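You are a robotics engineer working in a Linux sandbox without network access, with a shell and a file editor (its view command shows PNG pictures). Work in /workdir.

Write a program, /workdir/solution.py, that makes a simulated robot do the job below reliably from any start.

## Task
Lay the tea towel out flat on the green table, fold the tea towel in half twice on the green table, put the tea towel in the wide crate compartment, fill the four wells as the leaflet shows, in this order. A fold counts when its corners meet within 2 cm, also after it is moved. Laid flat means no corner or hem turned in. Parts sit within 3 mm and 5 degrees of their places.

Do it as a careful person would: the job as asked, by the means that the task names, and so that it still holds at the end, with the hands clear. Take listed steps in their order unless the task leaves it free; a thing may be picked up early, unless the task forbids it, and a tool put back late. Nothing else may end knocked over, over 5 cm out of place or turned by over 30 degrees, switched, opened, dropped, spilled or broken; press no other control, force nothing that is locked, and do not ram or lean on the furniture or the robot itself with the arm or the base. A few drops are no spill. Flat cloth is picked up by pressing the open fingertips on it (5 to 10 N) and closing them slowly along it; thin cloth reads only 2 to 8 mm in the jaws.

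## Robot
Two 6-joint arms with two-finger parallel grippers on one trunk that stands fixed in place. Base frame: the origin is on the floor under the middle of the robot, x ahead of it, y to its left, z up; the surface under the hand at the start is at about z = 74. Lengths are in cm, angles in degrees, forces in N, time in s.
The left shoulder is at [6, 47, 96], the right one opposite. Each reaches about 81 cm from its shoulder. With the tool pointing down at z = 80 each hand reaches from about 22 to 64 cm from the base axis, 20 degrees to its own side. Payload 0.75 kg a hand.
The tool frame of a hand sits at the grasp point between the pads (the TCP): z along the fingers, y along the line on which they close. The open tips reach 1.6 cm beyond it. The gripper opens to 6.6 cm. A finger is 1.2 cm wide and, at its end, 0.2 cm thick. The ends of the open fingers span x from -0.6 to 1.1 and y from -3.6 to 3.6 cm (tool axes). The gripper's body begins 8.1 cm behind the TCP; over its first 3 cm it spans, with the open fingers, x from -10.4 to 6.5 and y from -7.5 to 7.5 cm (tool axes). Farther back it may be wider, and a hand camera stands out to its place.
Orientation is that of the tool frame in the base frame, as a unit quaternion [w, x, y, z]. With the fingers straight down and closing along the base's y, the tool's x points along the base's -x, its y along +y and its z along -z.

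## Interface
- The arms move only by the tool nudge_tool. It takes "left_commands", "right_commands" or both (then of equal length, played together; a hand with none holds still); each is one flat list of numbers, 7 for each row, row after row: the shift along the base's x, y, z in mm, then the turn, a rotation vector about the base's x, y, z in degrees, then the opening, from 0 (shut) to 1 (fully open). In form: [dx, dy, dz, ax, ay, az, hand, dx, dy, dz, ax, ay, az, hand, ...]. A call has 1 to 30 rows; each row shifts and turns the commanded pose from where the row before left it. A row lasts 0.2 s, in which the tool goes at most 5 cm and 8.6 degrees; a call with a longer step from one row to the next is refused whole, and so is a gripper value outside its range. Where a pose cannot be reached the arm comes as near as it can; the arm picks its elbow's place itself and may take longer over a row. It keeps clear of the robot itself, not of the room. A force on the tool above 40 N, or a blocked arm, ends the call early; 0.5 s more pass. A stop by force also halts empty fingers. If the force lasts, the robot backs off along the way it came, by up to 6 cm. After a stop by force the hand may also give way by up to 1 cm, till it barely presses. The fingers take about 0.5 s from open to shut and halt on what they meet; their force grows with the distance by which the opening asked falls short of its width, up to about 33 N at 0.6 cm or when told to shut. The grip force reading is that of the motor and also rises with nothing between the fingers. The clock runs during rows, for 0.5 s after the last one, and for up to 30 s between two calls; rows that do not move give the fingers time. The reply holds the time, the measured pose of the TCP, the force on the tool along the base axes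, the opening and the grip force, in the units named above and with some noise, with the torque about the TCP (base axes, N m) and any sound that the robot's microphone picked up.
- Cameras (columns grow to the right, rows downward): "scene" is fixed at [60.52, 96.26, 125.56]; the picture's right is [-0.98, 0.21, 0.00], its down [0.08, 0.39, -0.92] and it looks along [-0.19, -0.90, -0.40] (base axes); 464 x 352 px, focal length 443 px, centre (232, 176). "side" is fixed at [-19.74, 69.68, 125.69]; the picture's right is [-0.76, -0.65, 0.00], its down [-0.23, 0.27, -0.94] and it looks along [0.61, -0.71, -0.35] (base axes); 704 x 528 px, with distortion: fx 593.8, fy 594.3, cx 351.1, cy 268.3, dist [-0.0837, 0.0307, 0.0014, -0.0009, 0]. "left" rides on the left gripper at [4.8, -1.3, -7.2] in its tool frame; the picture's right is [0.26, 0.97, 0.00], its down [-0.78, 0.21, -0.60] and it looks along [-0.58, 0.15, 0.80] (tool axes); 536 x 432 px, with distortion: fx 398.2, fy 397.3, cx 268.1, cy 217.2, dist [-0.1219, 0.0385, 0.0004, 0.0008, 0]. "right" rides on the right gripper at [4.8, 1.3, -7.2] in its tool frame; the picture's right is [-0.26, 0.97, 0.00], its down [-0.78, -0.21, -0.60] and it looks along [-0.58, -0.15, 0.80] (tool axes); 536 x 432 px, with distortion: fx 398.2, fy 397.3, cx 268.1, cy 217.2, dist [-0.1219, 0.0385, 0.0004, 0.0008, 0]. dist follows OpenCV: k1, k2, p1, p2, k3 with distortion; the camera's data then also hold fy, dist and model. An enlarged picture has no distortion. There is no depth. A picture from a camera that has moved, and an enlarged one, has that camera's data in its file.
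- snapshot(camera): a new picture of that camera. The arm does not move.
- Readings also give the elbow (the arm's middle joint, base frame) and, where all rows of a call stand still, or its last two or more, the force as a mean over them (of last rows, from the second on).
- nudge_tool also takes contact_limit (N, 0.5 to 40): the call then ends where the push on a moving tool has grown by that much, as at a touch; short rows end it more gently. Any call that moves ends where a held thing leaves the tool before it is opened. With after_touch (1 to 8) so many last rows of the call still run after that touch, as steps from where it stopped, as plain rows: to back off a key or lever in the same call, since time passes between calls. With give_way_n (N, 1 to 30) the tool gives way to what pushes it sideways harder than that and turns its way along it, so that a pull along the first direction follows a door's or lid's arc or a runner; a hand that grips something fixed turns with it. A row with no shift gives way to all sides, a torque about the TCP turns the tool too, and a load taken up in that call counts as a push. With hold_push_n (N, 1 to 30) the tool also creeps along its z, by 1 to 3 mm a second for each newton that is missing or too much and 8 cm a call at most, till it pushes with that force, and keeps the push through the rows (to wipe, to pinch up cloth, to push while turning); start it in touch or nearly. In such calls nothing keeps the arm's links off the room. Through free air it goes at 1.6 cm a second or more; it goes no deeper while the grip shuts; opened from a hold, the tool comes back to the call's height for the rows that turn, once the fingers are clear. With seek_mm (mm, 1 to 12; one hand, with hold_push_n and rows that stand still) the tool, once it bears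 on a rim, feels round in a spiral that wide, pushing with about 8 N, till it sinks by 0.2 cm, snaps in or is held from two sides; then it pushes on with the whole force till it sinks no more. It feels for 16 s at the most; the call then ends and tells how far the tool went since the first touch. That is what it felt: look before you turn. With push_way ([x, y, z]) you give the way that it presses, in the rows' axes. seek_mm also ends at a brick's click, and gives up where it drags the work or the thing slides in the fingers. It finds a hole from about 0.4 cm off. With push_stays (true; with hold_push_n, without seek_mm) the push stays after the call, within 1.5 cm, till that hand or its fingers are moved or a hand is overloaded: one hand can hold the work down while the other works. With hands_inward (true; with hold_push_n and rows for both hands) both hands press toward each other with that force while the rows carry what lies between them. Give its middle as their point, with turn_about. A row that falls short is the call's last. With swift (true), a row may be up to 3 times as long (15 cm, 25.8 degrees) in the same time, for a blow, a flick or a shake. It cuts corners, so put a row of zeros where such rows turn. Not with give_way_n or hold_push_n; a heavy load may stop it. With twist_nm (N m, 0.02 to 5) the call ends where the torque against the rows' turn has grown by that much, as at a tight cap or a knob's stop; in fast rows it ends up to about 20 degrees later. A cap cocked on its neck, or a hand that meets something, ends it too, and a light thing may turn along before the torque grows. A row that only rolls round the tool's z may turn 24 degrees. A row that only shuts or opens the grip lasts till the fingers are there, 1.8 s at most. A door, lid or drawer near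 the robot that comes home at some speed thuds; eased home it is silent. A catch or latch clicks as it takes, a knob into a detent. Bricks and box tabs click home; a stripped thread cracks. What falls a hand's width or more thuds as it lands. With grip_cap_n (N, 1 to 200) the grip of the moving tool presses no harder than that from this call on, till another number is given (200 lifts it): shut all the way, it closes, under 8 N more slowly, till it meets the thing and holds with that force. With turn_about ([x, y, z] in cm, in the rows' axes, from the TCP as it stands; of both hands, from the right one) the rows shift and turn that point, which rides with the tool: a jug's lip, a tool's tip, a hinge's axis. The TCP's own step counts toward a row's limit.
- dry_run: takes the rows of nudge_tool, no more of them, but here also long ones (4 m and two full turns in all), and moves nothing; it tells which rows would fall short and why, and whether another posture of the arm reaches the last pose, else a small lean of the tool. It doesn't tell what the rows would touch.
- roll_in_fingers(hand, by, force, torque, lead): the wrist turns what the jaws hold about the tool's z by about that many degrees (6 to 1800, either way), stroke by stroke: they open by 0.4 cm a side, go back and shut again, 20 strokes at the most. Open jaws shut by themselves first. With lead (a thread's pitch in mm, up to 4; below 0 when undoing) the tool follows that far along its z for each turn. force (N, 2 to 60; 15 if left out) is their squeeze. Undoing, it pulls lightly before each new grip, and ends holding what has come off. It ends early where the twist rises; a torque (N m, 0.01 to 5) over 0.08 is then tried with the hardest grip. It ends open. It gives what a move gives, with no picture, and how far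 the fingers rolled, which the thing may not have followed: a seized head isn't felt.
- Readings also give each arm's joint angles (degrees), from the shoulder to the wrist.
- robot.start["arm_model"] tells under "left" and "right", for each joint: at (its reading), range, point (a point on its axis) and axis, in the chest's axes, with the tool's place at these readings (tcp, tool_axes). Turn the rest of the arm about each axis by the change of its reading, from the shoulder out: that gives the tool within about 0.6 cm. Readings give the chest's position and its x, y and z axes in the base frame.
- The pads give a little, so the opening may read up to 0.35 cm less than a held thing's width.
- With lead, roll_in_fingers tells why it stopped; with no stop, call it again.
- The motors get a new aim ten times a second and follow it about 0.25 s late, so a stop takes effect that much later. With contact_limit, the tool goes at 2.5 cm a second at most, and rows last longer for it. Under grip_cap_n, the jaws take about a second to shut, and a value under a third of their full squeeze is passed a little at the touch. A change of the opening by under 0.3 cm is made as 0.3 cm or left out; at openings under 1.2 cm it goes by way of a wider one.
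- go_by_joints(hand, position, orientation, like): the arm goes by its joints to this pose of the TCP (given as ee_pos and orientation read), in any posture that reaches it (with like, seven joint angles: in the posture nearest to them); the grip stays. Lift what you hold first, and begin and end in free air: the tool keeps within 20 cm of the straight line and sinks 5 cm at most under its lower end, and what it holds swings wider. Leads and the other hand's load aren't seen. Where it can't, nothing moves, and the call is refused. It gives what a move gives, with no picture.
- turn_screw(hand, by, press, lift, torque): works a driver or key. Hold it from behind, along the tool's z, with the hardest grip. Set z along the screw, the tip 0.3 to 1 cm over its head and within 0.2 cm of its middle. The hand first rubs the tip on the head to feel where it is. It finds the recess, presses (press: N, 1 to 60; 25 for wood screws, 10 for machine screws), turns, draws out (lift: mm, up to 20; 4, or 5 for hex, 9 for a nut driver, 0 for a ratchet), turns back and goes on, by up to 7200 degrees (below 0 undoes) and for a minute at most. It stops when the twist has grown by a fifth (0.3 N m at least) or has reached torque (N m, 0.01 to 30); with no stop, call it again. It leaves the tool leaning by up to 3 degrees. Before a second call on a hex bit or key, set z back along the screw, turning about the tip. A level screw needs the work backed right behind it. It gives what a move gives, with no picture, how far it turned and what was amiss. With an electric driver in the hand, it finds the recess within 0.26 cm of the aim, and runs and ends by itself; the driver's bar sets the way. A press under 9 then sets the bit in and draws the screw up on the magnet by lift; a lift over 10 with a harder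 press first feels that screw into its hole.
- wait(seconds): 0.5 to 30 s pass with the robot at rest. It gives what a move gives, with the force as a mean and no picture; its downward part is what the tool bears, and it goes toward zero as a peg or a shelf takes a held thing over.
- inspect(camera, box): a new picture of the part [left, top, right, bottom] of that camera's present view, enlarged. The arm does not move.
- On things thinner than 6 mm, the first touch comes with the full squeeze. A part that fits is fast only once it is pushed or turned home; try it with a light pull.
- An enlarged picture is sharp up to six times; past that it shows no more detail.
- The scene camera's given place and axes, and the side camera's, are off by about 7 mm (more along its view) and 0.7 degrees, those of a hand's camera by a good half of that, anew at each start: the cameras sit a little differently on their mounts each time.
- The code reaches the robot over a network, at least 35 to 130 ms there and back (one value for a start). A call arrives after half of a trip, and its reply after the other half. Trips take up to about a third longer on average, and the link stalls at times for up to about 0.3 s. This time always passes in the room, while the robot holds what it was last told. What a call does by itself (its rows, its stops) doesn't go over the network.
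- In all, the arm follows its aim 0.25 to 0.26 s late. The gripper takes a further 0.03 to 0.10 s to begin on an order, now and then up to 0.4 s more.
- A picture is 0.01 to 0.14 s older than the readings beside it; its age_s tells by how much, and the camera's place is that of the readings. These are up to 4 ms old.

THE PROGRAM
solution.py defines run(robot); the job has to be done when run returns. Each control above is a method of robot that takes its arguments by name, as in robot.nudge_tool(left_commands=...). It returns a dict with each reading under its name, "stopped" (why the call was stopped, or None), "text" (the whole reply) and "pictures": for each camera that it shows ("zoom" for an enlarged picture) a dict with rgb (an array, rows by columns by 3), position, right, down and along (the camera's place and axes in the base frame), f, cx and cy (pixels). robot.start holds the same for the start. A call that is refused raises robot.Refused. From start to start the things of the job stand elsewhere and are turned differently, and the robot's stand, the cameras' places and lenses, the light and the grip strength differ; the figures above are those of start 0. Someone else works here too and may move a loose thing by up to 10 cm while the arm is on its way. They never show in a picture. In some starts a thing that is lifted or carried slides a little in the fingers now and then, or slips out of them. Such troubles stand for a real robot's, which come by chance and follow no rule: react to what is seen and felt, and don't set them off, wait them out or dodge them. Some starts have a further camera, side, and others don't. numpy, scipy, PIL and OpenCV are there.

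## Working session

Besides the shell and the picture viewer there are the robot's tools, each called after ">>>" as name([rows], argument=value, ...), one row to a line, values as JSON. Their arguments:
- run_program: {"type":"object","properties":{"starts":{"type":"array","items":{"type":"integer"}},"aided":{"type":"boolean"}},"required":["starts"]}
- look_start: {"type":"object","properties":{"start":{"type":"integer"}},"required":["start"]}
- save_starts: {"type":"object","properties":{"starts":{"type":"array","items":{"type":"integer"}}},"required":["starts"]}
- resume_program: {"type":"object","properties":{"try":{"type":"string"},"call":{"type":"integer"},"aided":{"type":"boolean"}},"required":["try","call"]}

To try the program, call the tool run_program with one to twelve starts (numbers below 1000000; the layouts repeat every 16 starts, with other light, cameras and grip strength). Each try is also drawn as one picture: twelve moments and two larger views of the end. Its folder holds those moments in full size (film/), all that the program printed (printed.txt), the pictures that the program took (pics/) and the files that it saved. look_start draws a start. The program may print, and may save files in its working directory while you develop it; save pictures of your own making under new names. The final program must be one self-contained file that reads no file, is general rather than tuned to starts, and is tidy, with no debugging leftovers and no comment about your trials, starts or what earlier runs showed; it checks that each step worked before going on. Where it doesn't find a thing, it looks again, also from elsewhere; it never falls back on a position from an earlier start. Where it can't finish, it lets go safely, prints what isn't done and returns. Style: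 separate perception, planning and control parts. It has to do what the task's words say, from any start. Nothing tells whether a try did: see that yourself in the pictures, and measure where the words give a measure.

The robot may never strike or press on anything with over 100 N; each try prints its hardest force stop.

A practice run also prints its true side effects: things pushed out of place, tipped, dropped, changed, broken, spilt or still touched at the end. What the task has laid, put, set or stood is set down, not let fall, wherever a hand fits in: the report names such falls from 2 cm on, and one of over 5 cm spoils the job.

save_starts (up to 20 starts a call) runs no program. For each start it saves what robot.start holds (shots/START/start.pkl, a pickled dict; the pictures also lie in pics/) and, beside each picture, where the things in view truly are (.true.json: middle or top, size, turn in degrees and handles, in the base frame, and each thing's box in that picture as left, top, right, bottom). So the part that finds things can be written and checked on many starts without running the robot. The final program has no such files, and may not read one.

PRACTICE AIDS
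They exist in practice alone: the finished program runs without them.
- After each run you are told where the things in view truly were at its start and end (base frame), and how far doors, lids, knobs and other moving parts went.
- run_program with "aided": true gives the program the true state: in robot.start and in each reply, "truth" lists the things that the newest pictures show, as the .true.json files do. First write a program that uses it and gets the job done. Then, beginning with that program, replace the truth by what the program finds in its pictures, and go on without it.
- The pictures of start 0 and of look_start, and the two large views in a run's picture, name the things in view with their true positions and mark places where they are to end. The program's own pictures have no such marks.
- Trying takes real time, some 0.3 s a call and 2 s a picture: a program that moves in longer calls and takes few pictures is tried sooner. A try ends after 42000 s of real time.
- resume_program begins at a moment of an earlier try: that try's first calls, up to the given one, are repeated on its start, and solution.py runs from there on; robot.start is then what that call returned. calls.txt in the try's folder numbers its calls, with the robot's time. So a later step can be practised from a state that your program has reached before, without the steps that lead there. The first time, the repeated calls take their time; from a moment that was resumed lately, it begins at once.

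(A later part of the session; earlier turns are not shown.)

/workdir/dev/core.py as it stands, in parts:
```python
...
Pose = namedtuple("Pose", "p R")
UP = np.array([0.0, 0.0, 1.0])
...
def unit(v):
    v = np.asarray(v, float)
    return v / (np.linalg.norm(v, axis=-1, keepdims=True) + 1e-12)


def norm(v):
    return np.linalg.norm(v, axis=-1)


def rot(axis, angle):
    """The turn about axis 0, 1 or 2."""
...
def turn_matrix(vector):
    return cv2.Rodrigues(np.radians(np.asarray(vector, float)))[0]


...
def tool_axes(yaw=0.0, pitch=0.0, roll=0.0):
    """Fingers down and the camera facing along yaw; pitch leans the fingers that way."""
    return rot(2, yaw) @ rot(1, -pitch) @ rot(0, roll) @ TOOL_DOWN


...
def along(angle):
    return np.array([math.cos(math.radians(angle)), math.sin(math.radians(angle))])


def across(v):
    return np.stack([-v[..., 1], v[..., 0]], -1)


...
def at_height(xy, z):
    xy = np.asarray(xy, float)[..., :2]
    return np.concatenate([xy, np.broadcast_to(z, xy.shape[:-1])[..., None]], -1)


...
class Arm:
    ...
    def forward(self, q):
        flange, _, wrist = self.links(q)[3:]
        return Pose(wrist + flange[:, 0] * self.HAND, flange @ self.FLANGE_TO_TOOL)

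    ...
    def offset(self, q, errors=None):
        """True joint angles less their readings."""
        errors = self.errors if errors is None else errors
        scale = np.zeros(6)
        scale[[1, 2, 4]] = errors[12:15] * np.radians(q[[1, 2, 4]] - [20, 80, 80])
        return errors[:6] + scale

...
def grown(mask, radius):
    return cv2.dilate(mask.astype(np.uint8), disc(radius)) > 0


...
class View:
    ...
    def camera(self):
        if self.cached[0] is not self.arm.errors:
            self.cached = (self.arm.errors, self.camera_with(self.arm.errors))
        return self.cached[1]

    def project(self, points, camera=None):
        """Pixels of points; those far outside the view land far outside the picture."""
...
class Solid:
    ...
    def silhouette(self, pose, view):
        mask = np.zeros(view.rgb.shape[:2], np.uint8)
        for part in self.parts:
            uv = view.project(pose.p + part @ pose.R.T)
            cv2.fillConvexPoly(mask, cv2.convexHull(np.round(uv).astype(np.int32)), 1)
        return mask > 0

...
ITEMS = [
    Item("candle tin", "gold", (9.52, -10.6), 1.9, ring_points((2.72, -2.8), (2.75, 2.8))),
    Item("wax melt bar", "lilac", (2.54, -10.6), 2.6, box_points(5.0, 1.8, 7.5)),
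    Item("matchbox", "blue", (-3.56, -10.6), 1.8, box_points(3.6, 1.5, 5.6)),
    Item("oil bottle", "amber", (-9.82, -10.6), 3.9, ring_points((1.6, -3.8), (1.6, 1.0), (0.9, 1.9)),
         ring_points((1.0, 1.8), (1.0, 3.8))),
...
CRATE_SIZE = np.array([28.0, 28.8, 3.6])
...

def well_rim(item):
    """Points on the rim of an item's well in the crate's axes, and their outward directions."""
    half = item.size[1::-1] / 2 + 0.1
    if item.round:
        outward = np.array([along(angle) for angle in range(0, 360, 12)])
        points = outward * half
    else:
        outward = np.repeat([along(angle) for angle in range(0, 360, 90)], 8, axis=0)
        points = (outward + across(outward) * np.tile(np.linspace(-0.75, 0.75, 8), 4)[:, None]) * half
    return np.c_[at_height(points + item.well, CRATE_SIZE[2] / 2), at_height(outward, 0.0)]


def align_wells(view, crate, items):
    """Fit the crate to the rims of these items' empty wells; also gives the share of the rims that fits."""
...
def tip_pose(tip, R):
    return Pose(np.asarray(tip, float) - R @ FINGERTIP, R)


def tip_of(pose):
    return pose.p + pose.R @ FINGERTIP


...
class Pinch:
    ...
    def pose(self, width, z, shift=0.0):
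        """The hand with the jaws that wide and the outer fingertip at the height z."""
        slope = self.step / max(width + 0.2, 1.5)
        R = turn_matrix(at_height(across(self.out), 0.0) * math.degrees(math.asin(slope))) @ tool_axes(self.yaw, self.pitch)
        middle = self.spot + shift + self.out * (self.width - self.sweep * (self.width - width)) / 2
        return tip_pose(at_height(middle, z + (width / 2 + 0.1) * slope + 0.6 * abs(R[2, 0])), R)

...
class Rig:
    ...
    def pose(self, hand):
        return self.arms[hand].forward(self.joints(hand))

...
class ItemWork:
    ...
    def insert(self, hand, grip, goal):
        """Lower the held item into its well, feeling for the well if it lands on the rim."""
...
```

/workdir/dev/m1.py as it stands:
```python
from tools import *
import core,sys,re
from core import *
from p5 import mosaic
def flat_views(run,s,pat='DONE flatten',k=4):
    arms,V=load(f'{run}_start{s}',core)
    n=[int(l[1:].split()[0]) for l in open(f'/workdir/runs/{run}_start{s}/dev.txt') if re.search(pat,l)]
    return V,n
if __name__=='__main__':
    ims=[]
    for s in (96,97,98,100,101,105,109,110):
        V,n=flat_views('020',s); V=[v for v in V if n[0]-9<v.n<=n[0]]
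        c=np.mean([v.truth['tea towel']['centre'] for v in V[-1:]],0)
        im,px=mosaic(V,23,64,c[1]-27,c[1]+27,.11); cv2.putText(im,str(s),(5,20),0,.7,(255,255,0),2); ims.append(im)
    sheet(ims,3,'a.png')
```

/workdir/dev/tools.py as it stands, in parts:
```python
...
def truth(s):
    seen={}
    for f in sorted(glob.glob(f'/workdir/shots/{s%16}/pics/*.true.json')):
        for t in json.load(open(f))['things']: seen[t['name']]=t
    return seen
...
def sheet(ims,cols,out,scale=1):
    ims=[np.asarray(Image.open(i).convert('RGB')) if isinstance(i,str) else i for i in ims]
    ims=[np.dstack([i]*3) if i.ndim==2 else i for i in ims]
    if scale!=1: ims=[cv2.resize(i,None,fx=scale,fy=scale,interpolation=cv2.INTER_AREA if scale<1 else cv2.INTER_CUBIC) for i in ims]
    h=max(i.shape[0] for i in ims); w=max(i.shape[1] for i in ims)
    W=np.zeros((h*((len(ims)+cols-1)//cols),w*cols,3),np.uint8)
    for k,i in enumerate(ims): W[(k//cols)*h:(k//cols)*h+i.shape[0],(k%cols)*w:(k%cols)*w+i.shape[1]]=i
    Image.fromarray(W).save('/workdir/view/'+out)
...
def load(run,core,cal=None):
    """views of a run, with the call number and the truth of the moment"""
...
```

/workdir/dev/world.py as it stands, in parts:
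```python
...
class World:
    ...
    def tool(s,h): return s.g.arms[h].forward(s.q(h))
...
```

View /workdir/view/a.png

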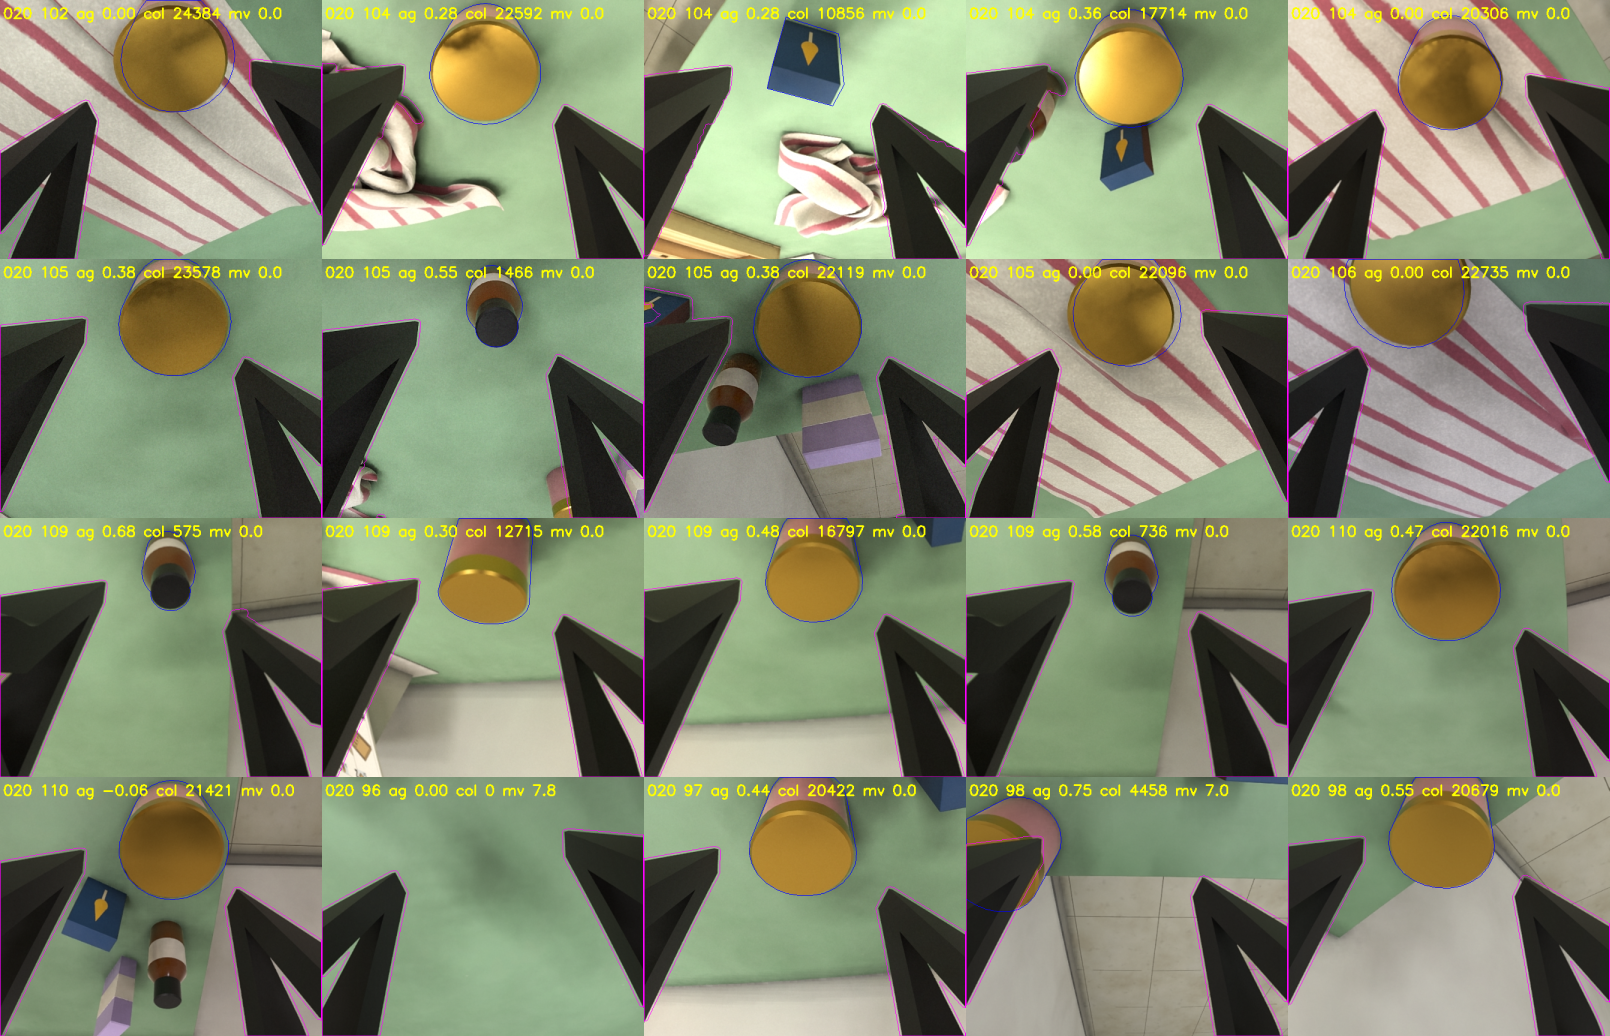

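```bash
cd /workdir/dev; cat > i4.py <<'E'
from tools import *
import re,sys
W={'candle tin':9.6,'wax melt bar':2.55,'matchbox':-3.5,'oil bottle':-9.75}
for f in sorted(glob.glob(f'/workdir/runs/{sys.argv[1]}*/dev.txt')):
    s=int(f.split('start')[1].split('/')[0]); c=truth(s)['green table']['top']; out=[]; 
    cr=[t for n,t in truth(s).items() if 'crate' in n]
    for l in open(f):
        m=re.search(r'\] (hover|final) (.*) (\[.*\]) yaw (\S+) tilt (\d+)',l)
        if m:
            p=np.array(eval(m[3])); e=p[:2]-[c[0]-13+W[m[2]],c[1]-30-10.55]
            out.append(f"{m[2][:3]} ({e[0]:+.1f},{e[1]:+.1f})"+('' if m[2][0] in 'co' else f" y{(float(m[4]))%180-90:+.0f}")+f" t{m[5]}" if m[1]=='hover' else f"=> z{p[2]} t{m[5]} |")
        if '] RIM' in l: out.append('RIM')
        if 'seated? False' in l: out.append('UNSEEN')
        if 'FAILURE' in l and 'well' in l and 'not where' not in l: out.append('F:'+l.split('FAILURE')[1][:28])
    print(s,' '.join(out)[:520])
print(cr)
E
python i4.py 020
```

```text
100 can (+0.1,-0.4) t1 => z78.2 t0 | wax (+0.2,-0.4) y+0 t1 RIM F: an item does not go into it wax (-0.2,-0.6) y-1 t1 => z79.1 t0 | mat (+0.0,-0.5) y-1 t2 RIM F: an item does not go into it F: the crate is not in sight [
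101 can (+0.1,+0.2) t1 => z78.2 t0 | wax (+0.2,+0.2) y+0 t0 => z79.1 t0 | mat (+0.4,+0.0) y+1 t1 => z78.2 t0 | oil (+0.1,+0.2) t0 => z79.2 t0 |
102 F: the candle tin is not in si
104 F: the candle tin is not in si
105 F: the candle tin is not in si
106 F: the candle tin is not in si
107 
109 can (+0.2,-0.2) t1 => z78.2 t0 | wax (+0.2,+0.3) y+1 t1 RIM => z79.1 t0 | mat (+0.4,-0.2) y-1 t0 RIM F: an item does not go into it mat (+0.0,+0.0) y+0 t2 RIM => z78.2 t0 | oil (-0.4,-0.6) t0 => z79.2 t0 |
110 F: the crate is not in sight [
96 can (+0.3,-0.2) t0 => z78.2 t0 | wax (-0.0,-0.2) y-1 t0 => z79.1 t0 | mat (-0.3,+0.0) y-2 t1 => z78.2 t0 | oil (+0.4,+0.0) t1 RIM => z79.2 t0 |
97 can (+0.0,-0.2) t1 => z78.2 t0 | wax (+0.1,+0.2) y+0 t2 => z79.1 t0 | mat (-0.1,+0.0) y+0 t1 => z78.2 t0 | oil (-0.1,+0.1) t0 => z79.2 t0 |
98 can (+0.5,-0.2) t0 RIM UNSEEN => z79.4 t47 | F: the candle tin is not in si
[{'name': 'wide crate compartment', 'top': [42.0, -30.5, 74.5], 'size': [20.4, 26.6], 'yaw': -90.0}]
```

```bash
cd /workdir/dev; cat > i5.py <<'E'
from m1 import *
NAMES = dict(zip(ITEMS, ('candle tin', 'wax melt bar', 'blue matchbox', 'small oil bottle'))); ims=[]
for run in ('020_start109','020_start100','020_start96'):
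    arms,V=load(run,core)
    for n in re.findall(r'\[(\d+) [^\]]*\] over well',open(f'/workdir/runs/{run}/dev.txt').read()):
        v=[v for v in V if v.n<=int(n)][-1]; ims.append(cv2.resize(v.rgb,None,fx=.75,fy=.75,interpolation=cv2.INTER_AREA))
sheet(ims[:12],4,'a.png')
E
python i5.py; grep -E "RIM|felt|over well| down |seek|sink|spiral" ../runs/020_start109/dev.txt ../runs/020_start100/dev.txt -h | cut -c1-150 | head -30
```

```text
[348 490s 2509r] over well r tip [ 56.5  -59.8   82.25] err [ 0.09 -0.12  0.35] op 5.38 F [-2.9  0.  -4.5]
[351 493s 2523r] down r tip [ 56.42 -59.75  78.63] err [ 0.01 -0.06  0.43] op 5.38 F [ 1.8 -0.5  4.6]
[388 551s 2656r] over well r tip [ 49.51 -59.67  83.13] err [0.07 0.   0.03] op 1.75 F [-8.6  3.1  0.3]
[391 553s 2663r] RIM r tip [ 49.59 -60.07  82.23] err [ 0.15 -0.4  -0.27] op 1.75 F [ 0.5  0.2 -6.4]
[392 560s 2684r] felt r tip [ 50.08 -60.14  79.84] err [0. 0. 0.] op 1.75 F [ 5.2 -1.6  5.1]
[393 561s 2687r] down r tip [ 50.18 -60.2   79.84] err [ 0.11 -0.06  0.44] op 1.75 F [-8.9  1.4 11. ]
[428 620s 2810r] over well r tip [ 43.73 -59.87  81.98] err [ 0.   -0.03 -0.02] op 1.43 F [1.3 1.2 2.8]
[431 623s 2820r] RIM r tip [ 43.85 -59.97  81.57] err [ 0.12 -0.13  0.17] op 1.44 F [ 2.6 -0.9 -4.6]
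[432 641s 2899r] felt r tip [ 43.85 -60.48  80.81] err [0. 0. 0.] op 1.43 F [10.5 -1.8  6.7]
[459 690s 3042r] over well r tip [ 43.29 -60.02  81.99] err [-0.07 -0.   -0.01] op 1.43 F [-6.4  2.1  0. ]
[462 693s 3050r] RIM r tip [ 43.44 -60.18  81.63] err [ 0.07 -0.16  0.23] op 1.43 F [-0.1 -0.7 -4.5]
[463 712s 3134r] felt r tip [ 43.38 -61.02  80.66] err [0. 0. 0.] op 1.43 F [ 6.4 -5.4 10. ]
[464 714s 3141r] down r tip [ 43.28 -60.71  78.57] err [-0.01  0.27  0.27] op 1.46 F [-6.2 -0.2 20.4]
[511 781s 3311r] over well r tip [ 36.6  -60.08  81.86] err [-0.02  0.02 -0.04] op 3.08 F [-4.9  2.5  0.7]
[514 784s 3322r] down r tip [ 36.73 -60.26  78.92] err [ 0.11 -0.16  0.72] op 3.1 F [-2.7  0.7 19.7]
[285 435s 2297r] over well r tip [ 52.09 -54.58  81.8 ] err [ 0.02 -0.13 -0.1 ] op 5.4 F [0.9 0.2 2. ]
[288 438s 2308r] down r tip [ 52.24 -54.57  78.97] err [ 0.17 -0.12  0.77] op 5.4 F [-2.8  1.8 12.5]
[327 499s 2476r] over well r tip [ 45.14 -54.53  83.04] err [-0.03 -0.01 -0.06] op 1.74 F [-1.9  1.   1.6]
[330 502s 2487r] RIM r tip [ 45.3  -54.47  82.57] err [0.13 0.05 0.07] op 1.74 F [ 2.9 -0.3 -4.6]
[331 520s 2568r] felt r tip [ 46.51 -54.89  82.16] err [0. 0. 0.] op 1.76 F [3.3 3.  7.8]
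[359 572s 2687r] over well r tip [ 44.72 -54.77  82.75] err [-0.32  0.01 -0.35] op 1.74 F [ 3.1 -1.   0.1]
[362 575s 2696r] down r tip [ 44.99 -54.73  79.76] err [-0.05  0.06  0.36] op 1.74 F [-0.9  0.8  7.3]
[398 633s 2820r] over well r tip [ 38.83 -54.9   81.91] err [-0.1  -0.1  -0.09] op 1.44 F [ 7.7 -2.2 -2.5]
[401 636s 2830r] RIM r tip [ 38.97 -54.97  81.56] err [ 0.04 -0.17  0.16] op 1.44 F [ 1.8  0.3 -4.4]
[402 655s 2907r] felt r tip [ 39.93 -55.98  80.84] err [0. 0. 0.] op 1.44 F [9.3 1.5 5. ]
```

View /workdir/view/a.png

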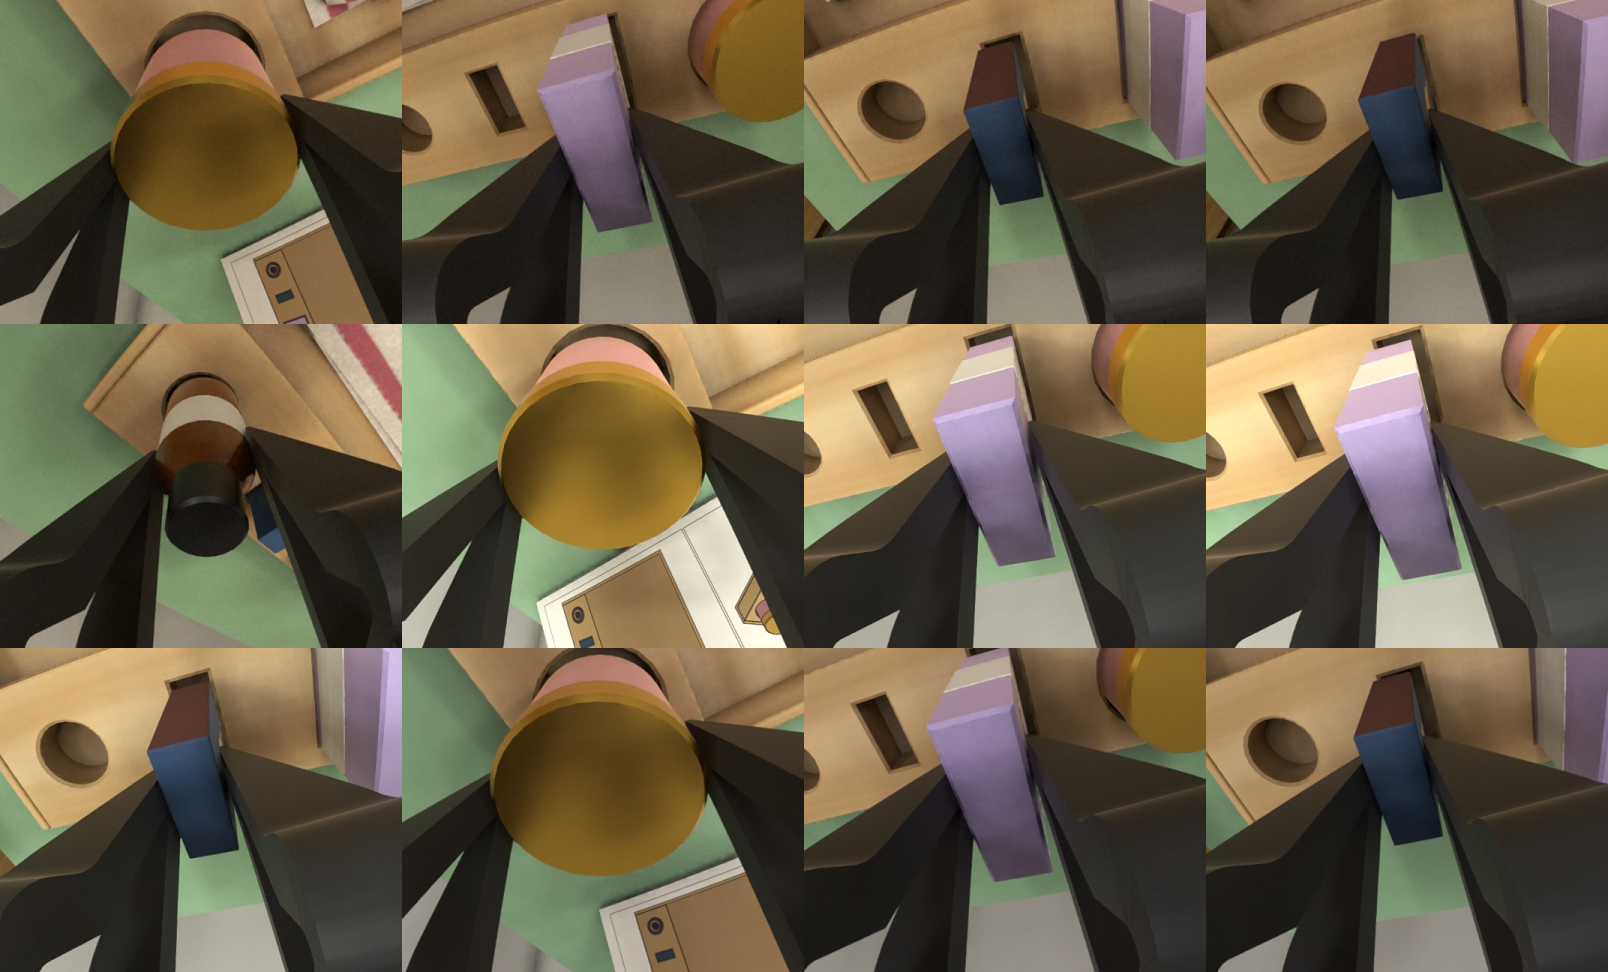

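```bash
cd /workdir; sed -n '110,179p' src/b_view.py; python - <<'E'
import sys; sys.path.insert(0,'/workdir/dev')
from tools import *
for n,t in truth(0).items(): print(n,{k:v for k,v in t.items() if k in('size','centre','top','yaw')})
E
```

```text
    @cached_property
    def rim(self):
        """Where the bare table ends in the picture, as points on the plane at distance 1."""
        table = self.mask("table")
        uv = np.argwhere(table & ~shrunk(table, 1) & ~self.fingers)[:, ::-1]
        rays = self.local_rays(uv) if len(uv) else np.zeros((0, 3))
        return rays[:, :2] / rays[:, 2:]

    @cached_property
    def features(self):
        """Lines of sight, descriptors and weights of the picture's keypoints."""
        sift = cv2.SIFT_create(900, contrastThreshold=0.012, enable_precise_upscale=True)
        points, descriptors = sift.detectAndCompute(cv2.cvtColor(self.rgb, cv2.COLOR_RGB2GRAY),
                                                    (~self.fingers).astype(np.uint8))
        if len(points) < 2:
            return None
        return (self.local_rays([k.pt for k in points]), np.sqrt(descriptors / descriptors.sum(1, keepdims=True)),
                1 / np.hypot(1, np.array([k.size for k in points]) / 6))


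class Matches:
    """Keypoints seen in two pictures each: their lines of sight have to meet."""

    def __init__(self, views):
        self.views = [v for v in views if v.features]
        rows = []
        for (a, first), (b, second) in itertools.combinations(enumerate(self.views), 2):
            likeness = first.features[1] @ second.features[1].T
            best = likeness.argmax(1)
            gaps = np.sqrt(np.maximum(2 - 2 * np.partition(likeness, -2, axis=1)[:, -2:], 1e-9))
            i = np.flatnonzero((likeness.argmax(0)[best] == np.arange(len(best))) & (gaps[:, 1] < 0.75 * gaps[:, 0]))
            if len(i) >= 8:
                weight = np.minimum(first.features[2][i], second.features[2][best[i]]) * min(1.0, (60 / len(i)) ** 0.5)
                rows.append(np.c_[np.tile([a, b], (len(i), 1)), first.features[0][i], second.features[0][best[i]], weight])
        table = np.vstack(rows) if rows else np.zeros((0, 9))
        self.first, self.second = table[:, :2].T.astype(int)
        self.rays, self.weight = (table[:, 2:5], table[:, 5:8]), table[:, 8]

    def misses(self, cameras):
        """By how many pixels each pair of lines of sight misses."""
        p, R = (np.array(part) for part in zip(*(cameras[v] for v in self.views)))
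        a = np.einsum("nij,nj->ni", R[self.first], self.rays[0])
        b = np.einsum("nij,nj->ni", R[self.second], self.rays[1])
        base = p[self.second] - p[self.first]
        spread = np.sqrt((np.cross(a, base) ** 2).sum(1) + (np.cross(b, base) ** 2).sum(1) + 1e-9)
        return (np.cross(a, b) * base).sum(1) / spread * 400


def robust_step(residuals, x, scale, spread, mean=0.0):
    """One Gauss-Newton step on residuals(x) -> (misses, weights), with a prior on x."""
    r, weight = residuals(x)
    J = np.array([(residuals(x + 1e-3 * e)[0] - r) / 1e-3 for e in np.eye(len(x))]).T
    W = (weight / scale / (1 + (r / scale) ** 2)) ** 2
    information = J.T @ (J * W[:, None]) + np.diag(1 / spread ** 2)
    return x - np.linalg.solve(information, J.T @ (W * r) + (x - mean) / spread ** 2), information


def calibrate_by_features(arms, matches):
    """Set the arms' errors so that the matches fit; returns the share that does."""
    def residuals(x):
        errors = dict(zip(HANDS, np.split(x, 2)))
        return matches.misses({v: v.camera_with(errors[v.arm.hand]) for v in matches.views}), matches.weight / 2

    x = np.concatenate([arms[h].errors for h in HANDS])
    for scale in np.repeat([20, 8, 3, 1.2, 0.6], 3):
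        x = robust_step(residuals, x, scale, np.tile(Arm.ERROR_SPREAD, 2))[0]
    for hand, errors in zip(HANDS, np.split(x, 2)):
        arms[hand].errors = errors
    return np.mean(abs(residuals(x)[0]) < 1.2)
tea towel {'centre': [50.5, -1.8, 75.9]}
green table {'top': [54.9, -14.0, 74.0], 'size': [118.0, 67.9], 'yaw': 90.0}
wide crate compartment {'top': [42.0, -40.5, 74.5], 'size': [20.4, 26.6], 'yaw': -90.0}
candle tin {'centre': [71.5, 28.7, 76.8], 'size': [5.5, 5.5, 5.6], 'yaw': -127.0}
wax melt bar {'centre': [50.0, 11.7, 77.7], 'size': [5.0, 1.8, 7.5], 'yaw': -149.0}
blue matchbox {'centre': [51.9, 35.8, 76.8], 'size': [3.6, 1.5, 5.6], 'yaw': 110.0}
small oil bottle {'centre': [39.9, 23.8, 77.8], 'size': [3.2, 3.2, 7.6], 'yaw': 53.0}
gift crate {'centre': [42.0, -44.0, 75.8], 'size': [28.8, 28.0, 3.6], 'yaw': -90.0}
```

```bash
cd /workdir/dev; cat > i6.py <<'E'
from m1 import *
NAMES = dict(zip(ITEMS, ('candle tin', 'wax melt bar', 'blue matchbox', 'small oil bottle'))); ims=[]
for it,w in zip(ITEMS,(9.6,2.55,-3.5,-9.75)): it.well=np.array([w,-10.55])
def contour(item,pose,view):
    """points of the body on its outline, and the outline's outward directions in the picture"""
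    rows=[]
    for part in item.parts:
        uv=view.project(pose.p+part@pose.R.T); ring=cv2.convexHull(uv.astype(np.float32),returnPoints=False)[:,0]
        for i,j in zip(ring,np.roll(ring,-1)):
            n=int(norm(uv[j]-uv[i])/5)+1
            rows+=[[*(part[i]+(part[j]-part[i])*t),*-across(unit(uv[j]-uv[i]))] for t in (np.arange(n)+.5)/n]
    return np.hsplit(np.array(rows),[3])
def align_held(view,item,pose,tool):
    points,normals=contour(item,pose,view); pivot=tip_of(tool)
    hue,light=view.tint; look=np.dstack([hue,.5*np.log(light+.05)]).astype(np.float32)
    def moved(x):
        R=turn_matrix(tool.R[:,1]*x[3]); return Pose(pivot+R@(pose.p-pivot)+tool.R@x[:3],R@pose.R)
    x,spread=np.zeros(4),np.array([.6,.2,.7,7.])
    steps=np.array(list(itertools.product(np.linspace(-1,1,7),(-1,0,1),np.linspace(-1,1,5),np.linspace(-1,1,5))))
    for share,gap in ((1,4),(.45,2.5),(.2,1.5),(.1,1)):
        xs=x+steps*spread*share
        uv=view.project(np.array([p.p+points@p.R.T for p in map(moved,xs)]))
        a,b=(cv2.remap(look,(uv+normals*g).astype(np.float32),None,cv2.INTER_LINEAR,borderMode=cv2.BORDER_REPLICATE) for g in (gap,-gap))
        sc=np.tanh(norm(a-b)/.3).mean(1)-.02*((xs/spread)**2).sum(1); x=xs[sc.argmax()]
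    return moved(x),x,sc.max()
R=[]
for run in ('020_start109','020_start100','020_start96','020_start97','020_start98','020_start101'):
    arms,V=load(run,core); s=int(run[9:]); c=truth(s)['gift crate']['centre'] if 'gift crate' in truth(s) else np.add(truth(s)['green table']['top'],[-12.9,-30,0])
    for l in open(f'/workdir/runs/{run}/dev.txt'):
        m=re.search(r'\] wells \[(.*)\] (\S+) share',l)
        if m: crate=Pose(np.array(m[1].split(),float),rot(2,float(m[2])))
        m=re.search(r'\[(\d+) [^\]]*\] hover (.*) (\[.*\]) yaw',l)
        if not m: continue
        it=[i for i in ITEMS if i.name==m[2]][0]; v=[v for v in V if v.n<=int(m[1])][-1]; tool=v.arm.forward(v.q+v.arm.offset(v.q))
        g=tip_pose(UP*(it.size[2]/2-it.hold),tool_axes()); pose=Pose(tool.p-tool.R@g.R.T@g.p,tool.R@g.R.T)
        t=time.time() if 0 else 0
        seen,x,sc=align_held(v,it,pose,tool)
        hid=grown(it.silhouette(seen,v),6); v.__dict__['fingers']=v.fingers|hid
        cr,share=align_wells(v,crate,ITEMS[ITEMS.index(it):])
        well=lambda k:(k.p+k.R@at_height(it.well,1.8)); tr=np.array(eval(m[3]))[:2]-np.array(c[:2])-it.well
        e0=(pose.p-well(crate))[:2]; e1=(seen.p-well(crate))[:2]; e2=(seen.p-well(cr))[:2]; R.append([tr,tr-e0,tr-e1,tr-e2])
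        print(s,it.name[:3],'true',tr,'x',x,'%.2f'%sc,'dwell',well(cr)-well(crate),'%.2f'%share,'res',tr-e0,tr-e2)
        im=v.rgb.copy(); cv2.drawContours(im,cv2.findContours(it.silhouette(seen,v).astype(np.uint8),0,1)[0],-1,(0,255,255),1)
        for i in ITEMS:
            for u in v.project(cr.p+well_rim(i)[:,:3]@cr.R.T): cv2.circle(im,tuple(map(int,u)),1,(0,0,255),-1)
        ims.append(im[:330,100:430])
R=np.array(R); print('mean',R.mean(0).ravel(),'sd',R.std(0).ravel()); sheet(ims[:15],5,'a.png')
E
python i6.py
```

```text
109 can true [ 0.1  -0.15] x [-0.13  0.07  0.03  1.58] 0.73 dwell [-0.04  0.   -0.01] 0.06 res [0.08 0.02] [-0.08 -0.02]
109 wax true [0.05 0.35] x [ 0.36 -0.13  0.23  0.  ] 0.57 dwell [ 0.06 -0.01  0.03] 0.30 res [-0.01  0.4 ] [0.18 0.03]
109 mat true [ 0.3  -0.15] x [ 0.09 -0.22  0.19  0.7 ] 0.64 dwell [-0.16 -0.22 -0.18] 0.48 res [ 0.36 -0.07] [ 0.42 -0.4 ]
109 mat true [-0.1   0.05] x [ 0.42 -0.2   0.03  0.35] 0.54 dwell [-0.3  -0.33 -0.1 ] 0.48 res [0.03 0.1 ] [-0.07 -0.66]
109 oil true [-0.45 -0.55] x [0.06 0.   0.4  0.  ] 0.52 dwell [0. 0. 0.] 0.00 res [-0.37 -0.53] [-0.32 -0.56]
100 can true [ 0.1  -0.35] x [-0.06  0.07  0.03 -1.22] 0.76 dwell [-0.09  0.02 -0.  ] 0.02 res [ 0.15 -0.17] [-0.03 -0.19]
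100 wax true [ 0.25 -0.35] x [-0.23  0.13  0.05  0.  ] 0.49 dwell [ 0.04 -0.15 -0.07] 0.37 res [ 0.28 -0.29] [ 0.19 -0.21]
100 wax true [-0.25 -0.55] x [-0.3   0.07 -0.05  0.52] 0.55 dwell [-0.03 -0.18  0.02] 0.28 res [ 0.09 -0.52] [-0.01 -0.4 ]
100 mat true [ 0.   -0.45] x [-0.24  0.07 -0.05  1.93] 0.55 dwell [-0.15 -0.26 -0.15] 0.58 res [ 0.16 -0.3 ] [-0.05 -0.35]
96 can true [ 0.2  -0.15] x [-0.16  0.02 -0.07  1.93] 0.72 dwell [ 0.02 -0.05  0.  ] 0.00 res [ 0.11 -0.02] [ 0.   -0.06]
96 wax true [-0.15 -0.15] x [-0.13 -0.15  0.1   0.7 ] 0.58 dwell [-0.04 -0.27 -0.12] 0.36 res [-0.18  0.07] [-0.07 -0.08]
96 mat true [-0.4   0.05] x [-0.22 -0.2   0.31  1.05] 0.64 dwell [-0.13 -0.29 -0.15] 0.48 res [-0.3   0.06] [-0.23 -0.04]
96 oil true [0.25 0.05] x [-0.16  0.04 -0.03  7.52] 0.46 dwell [0. 0. 0.] 0.00 res [0.2  0.18] [0.02 0.19]
97 can true [-0.1  -0.15] x [ 0.07  0.09  0.23 -1.22] 0.78 dwell [0. 0. 0.] 0.00 res [ 0.09 -0.16] [ 0.12 -0.26]
97 wax true [-0.05  0.25] x [ 0.44 -0.09  0.63 -1.57] 0.58 dwell [-0.01  0.11 -0.03] 0.32 res [-0.09  0.38] [-0.01  0.08]
97 mat true [-0.2   0.05] x [ 0.17 -0.14  0.84  0.  ] 0.58 dwell [-0.03 -0.05 -0.09] 0.29 res [-0.21  0.15] [-0.11 -0.07]
97 oil true [-0.25  0.15] x [0.11 0.04 0.77 2.62] 0.45 dwell [0. 0. 0.] 0.00 res [-0.22  0.17] [-0.15  0.09]
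98 can true [ 0.4  -0.15] x [-0.38  0.02  0.16 -0.7 ] 0.74 dwell [-0.07  0.   -0.01] 0.05 res [ 0.51 -0.14] [ 0.05 -0.15]
101 can true [0.   0.25] x [-0.22  0.13  0.03 -0.35] 0.70 dwell [ 0.05  0.04 -0.  ] 0.02 res [0.12 0.24] [-0.05  0.15]
101 wax true [0.05 0.25] x [-0.04 -0.06  0.45  0.  ] 0.51 dwell [-0.08 -0.11 -0.05] 0.20 res [0.28 0.21] [0.14 0.05]
101 mat true [0.3  0.05] x [-0.15 -0.03  0.02  1.75] 0.63 dwell [-0.21 -0.03 -0.21] 0.42 res [0.34 0.1 ] [ 0.1  -0.05]
101 oil true [0.05 0.25] x [-0.1   0.05  0.52  2.27] 0.37 dwell [0. 0. 0.] 0.00 res [0.19 0.34] [0.08 0.29]
mean [ 0.   -0.06  0.07  0.01  0.06 -0.04  0.   -0.12] sd [0.22 0.26 0.22 0.26 0.18 0.2  0.15 0.24]
```

View /workdir/view/a.png

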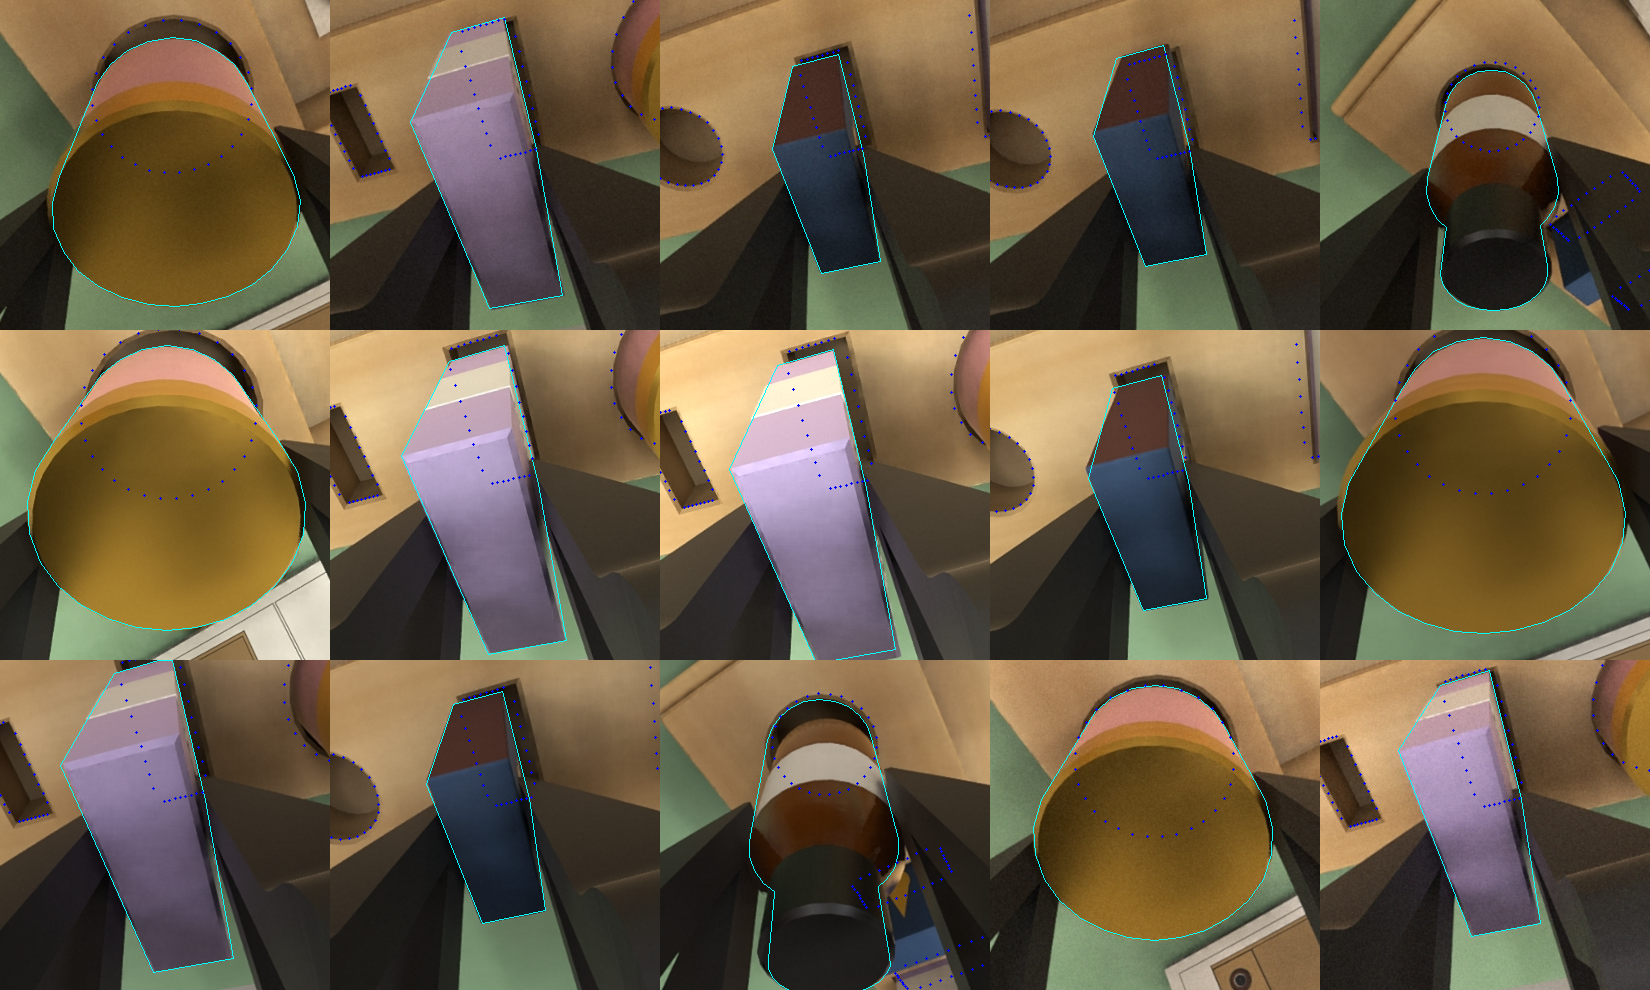

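```bash
cd /workdir/dev; cat > i7.py <<'E'
from m1 import *
ims=[]
for run in ('020_start109','020_start96','020_start101'):
    arms,V=load(run,core)
    m=re.search(r'\[(\d+) [^\]]*\] wells \[(.*)\] (\S+) share',open(f'/workdir/runs/{run}/dev.txt').read())
    M=re.findall(r'\[(\d+) [^\]]*\] wells \[(.*)\] (\S+) share',open(f'/workdir/runs/{run}/dev.txt').read())
    for m in M[:2] if run[-1]=='9' else M[1:2]:
        crate=Pose(np.array(m[1].split(),float),rot(2,float(m[2]))); v=[v for v in V if v.n<=int(m[0])][-1]
        X,Y=np.meshgrid(np.arange(-14.5,14.5,.02),np.arange(-6.5,-15,-.02)); u=v.project(crate.p+np.dstack([X,Y,X*0+1.8])@crate.R.T).astype(np.float32)
        im=cv2.remap(v.rgb,u,None,cv2.INTER_CUBIC)
        for x in range(-14,15): cv2.line(im,(int((x+14.5)*50),0),(int((x+14.5)*50),10),(0,0,255),1)
        for it in ITEMS:
            for p in well_rim(it): cv2.circle(im,(int((p[0]+14.5)*50),int((-6.5-p[1])*50)),1,(0,0,255),-1)
        ims.append(im); print((v.camera.p-crate.p))
sheet(ims[:3],1,'a.png')
E
python i7.py
```

```text
[  6.17 -19.74  19.75]
[ -0.29 -19.87  20.02]
[  5.13 -22.49  24.01]
[  5.29 -23.13  24.24]
```

View /workdir/view/a.png

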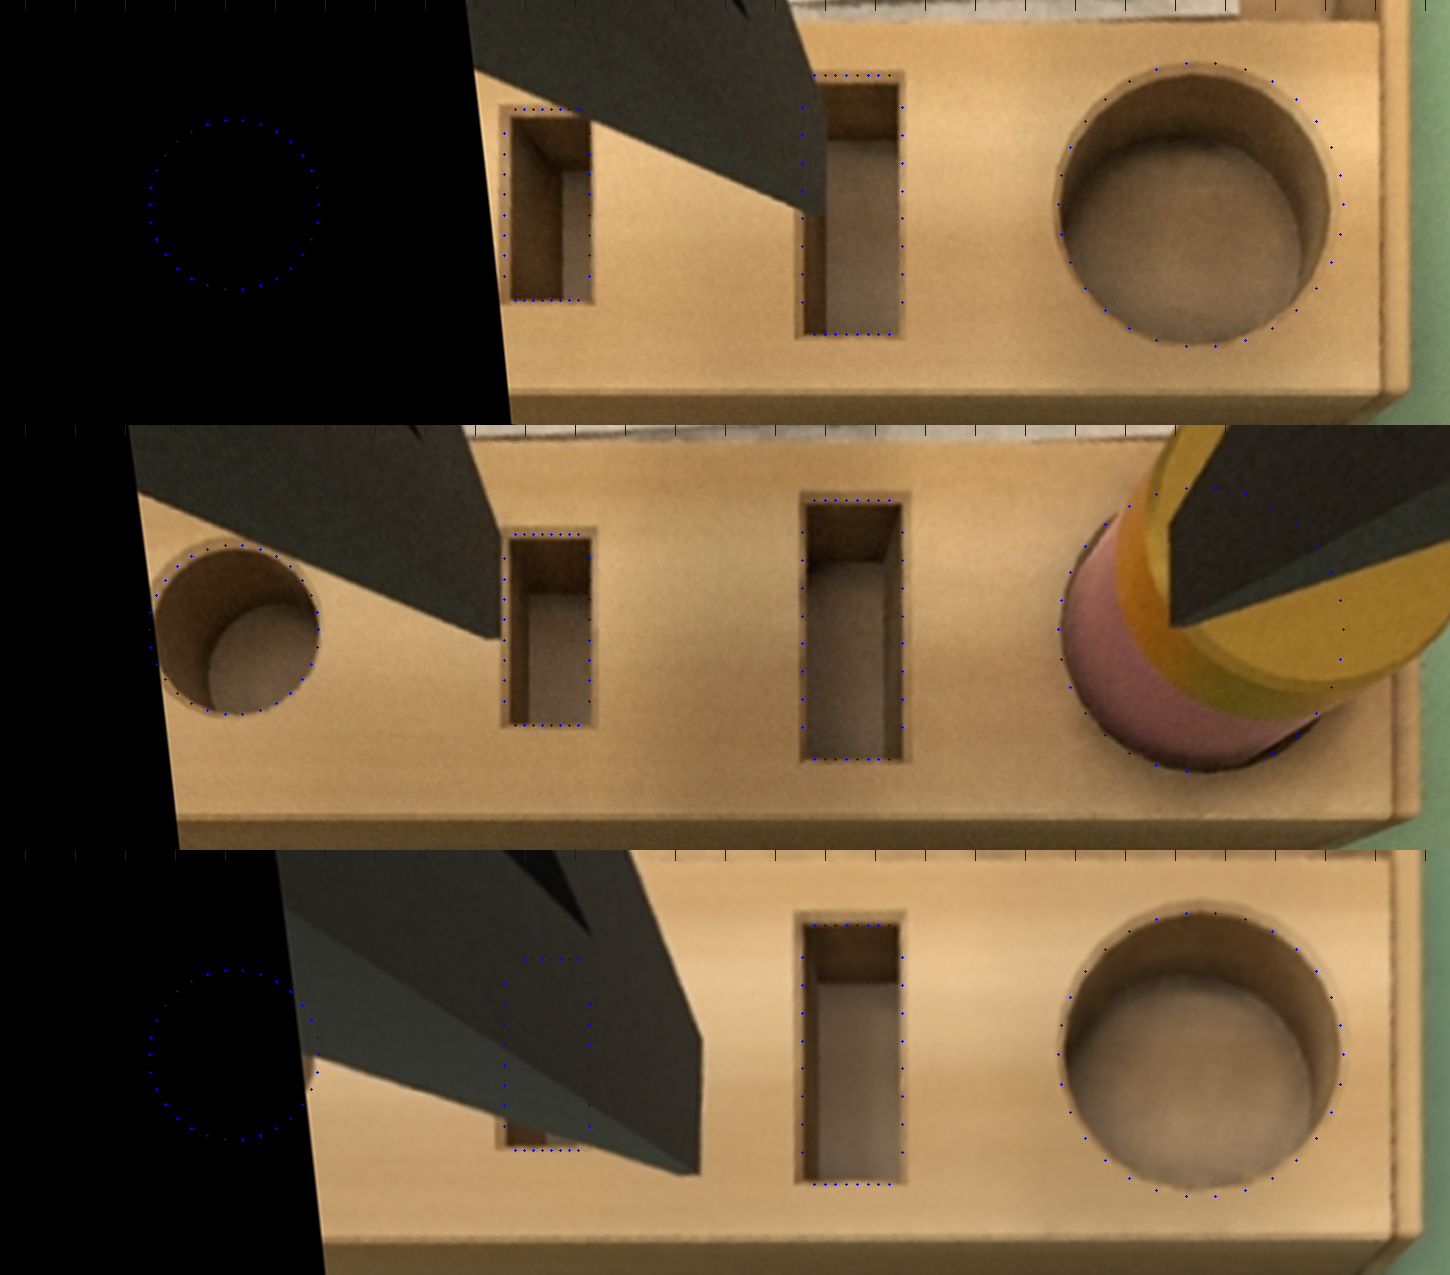

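```bash
cd /workdir/dev; python - <<'E'
s=open('i6.py').read()
s=s.replace("R=[]\n",'''def well_rim(item):
    half = np.array([2.75,2.75]) if item is ITEMS[0] else item.size[1::-1] / 2 + 0.05
    if item.round:
        outward = np.array([along(angle) for angle in range(0, 360, 12)]); points = outward * half
    else:
        outward = np.repeat([along(angle) for angle in range(0, 360, 90)], 8, axis=0)
        points = (outward + across(outward) * np.tile(np.linspace(-0.75, 0.75, 8), 4)[:, None]) * half
    return np.c_[at_height(points + item.well, CRATE_SIZE[2] / 2-.15), at_height(outward, 0.0)]
core.well_rim=well_rim
R=[]
''').replace("""        m=re.search(r'\\] wells \\[(.*)\\] (\\S+) share',l)
        if m: crate=Pose(np.array(m[1].split(),float),rot(2,float(m[2])))
""","""        m=re.search(r'\\[(\\d+) [^\\]]*\\] wells \\[(.*)\\] (\\S+) share',l)
        if m: crate0=Pose(np.array(m[2].split(),float),rot(2,float(m[3]))); wv=[v for v in V if v.n<=int(m[1])][-1]
""").replace("        t=time.time() if 0 else 0\n","        crate,sh0=align_wells(wv,crate0,ITEMS[ITEMS.index(it):])\n").replace("'%.2f'%sc,","'%.2f'%sh0,").replace("tr-e0,tr-e2)","tr-e1,tr-e2)").replace("'x',x,","")
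open('i6b.py','w').write(s)
E
python i6b.py
```

```text
109 can true [ 0.1  -0.15] 0.56 dwell [-0.1  -0.03 -0.  ] 0.06 res [-0.19 -0.01] [-0.29 -0.04]
109 wax true [0.05 0.35] 0.81 dwell [0.09 0.02 0.01] 0.47 res [ 0.12 -0.05] [ 0.22 -0.03]
109 mat true [ 0.3  -0.15] 0.63 dwell [-0.04 -0.09  0.06] 0.48 res [ 0.56 -0.2 ] [ 0.53 -0.29]
109 mat true [-0.1   0.05] 0.55 dwell [-0.12 -0.2   0.17] 0.48 res [ 0.18 -0.38] [ 0.06 -0.57]
109 oil true [-0.45 -0.55] 1.00 dwell [0. 0. 0.] 0.00 res [-0.4  -0.61] [-0.4  -0.61]
100 can true [ 0.1  -0.35] 0.58 dwell [0.01 0.02 0.  ] 0.02 res [-0.05 -0.13] [-0.04 -0.11]
100 wax true [ 0.25 -0.35] 0.77 dwell [ 0.15  0.01 -0.01] 0.47 res [ 0.15 -0.16] [ 0.3  -0.15]
100 wax true [-0.25 -0.55] 0.70 dwell [0.14 0.03 0.04] 0.54 res [-0.02 -0.38] [ 0.12 -0.35]
100 mat true [ 0.   -0.45] 0.77 dwell [ 0.07 -0.05  0.05] 0.50 res [ 0.05 -0.2 ] [ 0.12 -0.26]
96 can true [ 0.2  -0.15] 0.52 dwell [0. 0. 0.] 0.00 res [-0.06  0.01] [-0.06  0.01]
96 wax true [-0.15 -0.15] 0.76 dwell [ 0.13 -0.06  0.05] 0.41 res [-0.04  0.09] [0.09 0.02]
96 mat true [-0.4   0.05] 0.60 dwell [ 0.04 -0.14  0.11] 0.48 res [-0.12  0.2 ] [-0.08  0.07]
96 oil true [0.25 0.05] 0.97 dwell [0. 0. 0.] 0.00 res [-0.05  0.15] [-0.05  0.15]
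97 can true [-0.1  -0.15] 0.66 dwell [0. 0. 0.] 0.00 res [-0.01 -0.23] [-0.01 -0.23]
97 wax true [-0.05  0.25] 0.67 dwell [ 0.04  0.09 -0.02] 0.51 res [-0.05 -0.11] [-0.01 -0.02]
97 mat true [-0.2   0.05] 0.68 dwell [ 0.01  0.06 -0.03] 0.48 res [-0.1  -0.09] [-0.09 -0.03]
97 oil true [-0.25  0.15] 1.00 dwell [0. 0. 0.] 0.00 res [-0.15  0.09] [-0.15  0.09]
98 can true [ 0.4  -0.15] 0.56 dwell [-0.03  0.03 -0.  ] 0.02 res [ 0.06 -0.09] [ 0.02 -0.06]
101 can true [0.   0.25] 0.60 dwell [0. 0. 0.] 0.00 res [-0.13  0.06] [-0.13  0.06]
101 wax true [0.05 0.25] 0.55 dwell [-0.04 -0.01  0.03] 0.24 res [0.21 0.08] [0.17 0.07]
101 mat true [0.3  0.05] 0.68 dwell [-0.08 -0.04  0.05] 0.45 res [ 0.3  -0.09] [ 0.22 -0.13]
101 oil true [0.05 0.25] 0.97 dwell [0. 0. 0.] 0.00 res [0.02 0.26] [0.02 0.26]
mean [ 0.   -0.06  0.03 -0.03  0.01 -0.08  0.03 -0.1 ] sd [0.22 0.26 0.22 0.26 0.19 0.2  0.19 0.21]
```

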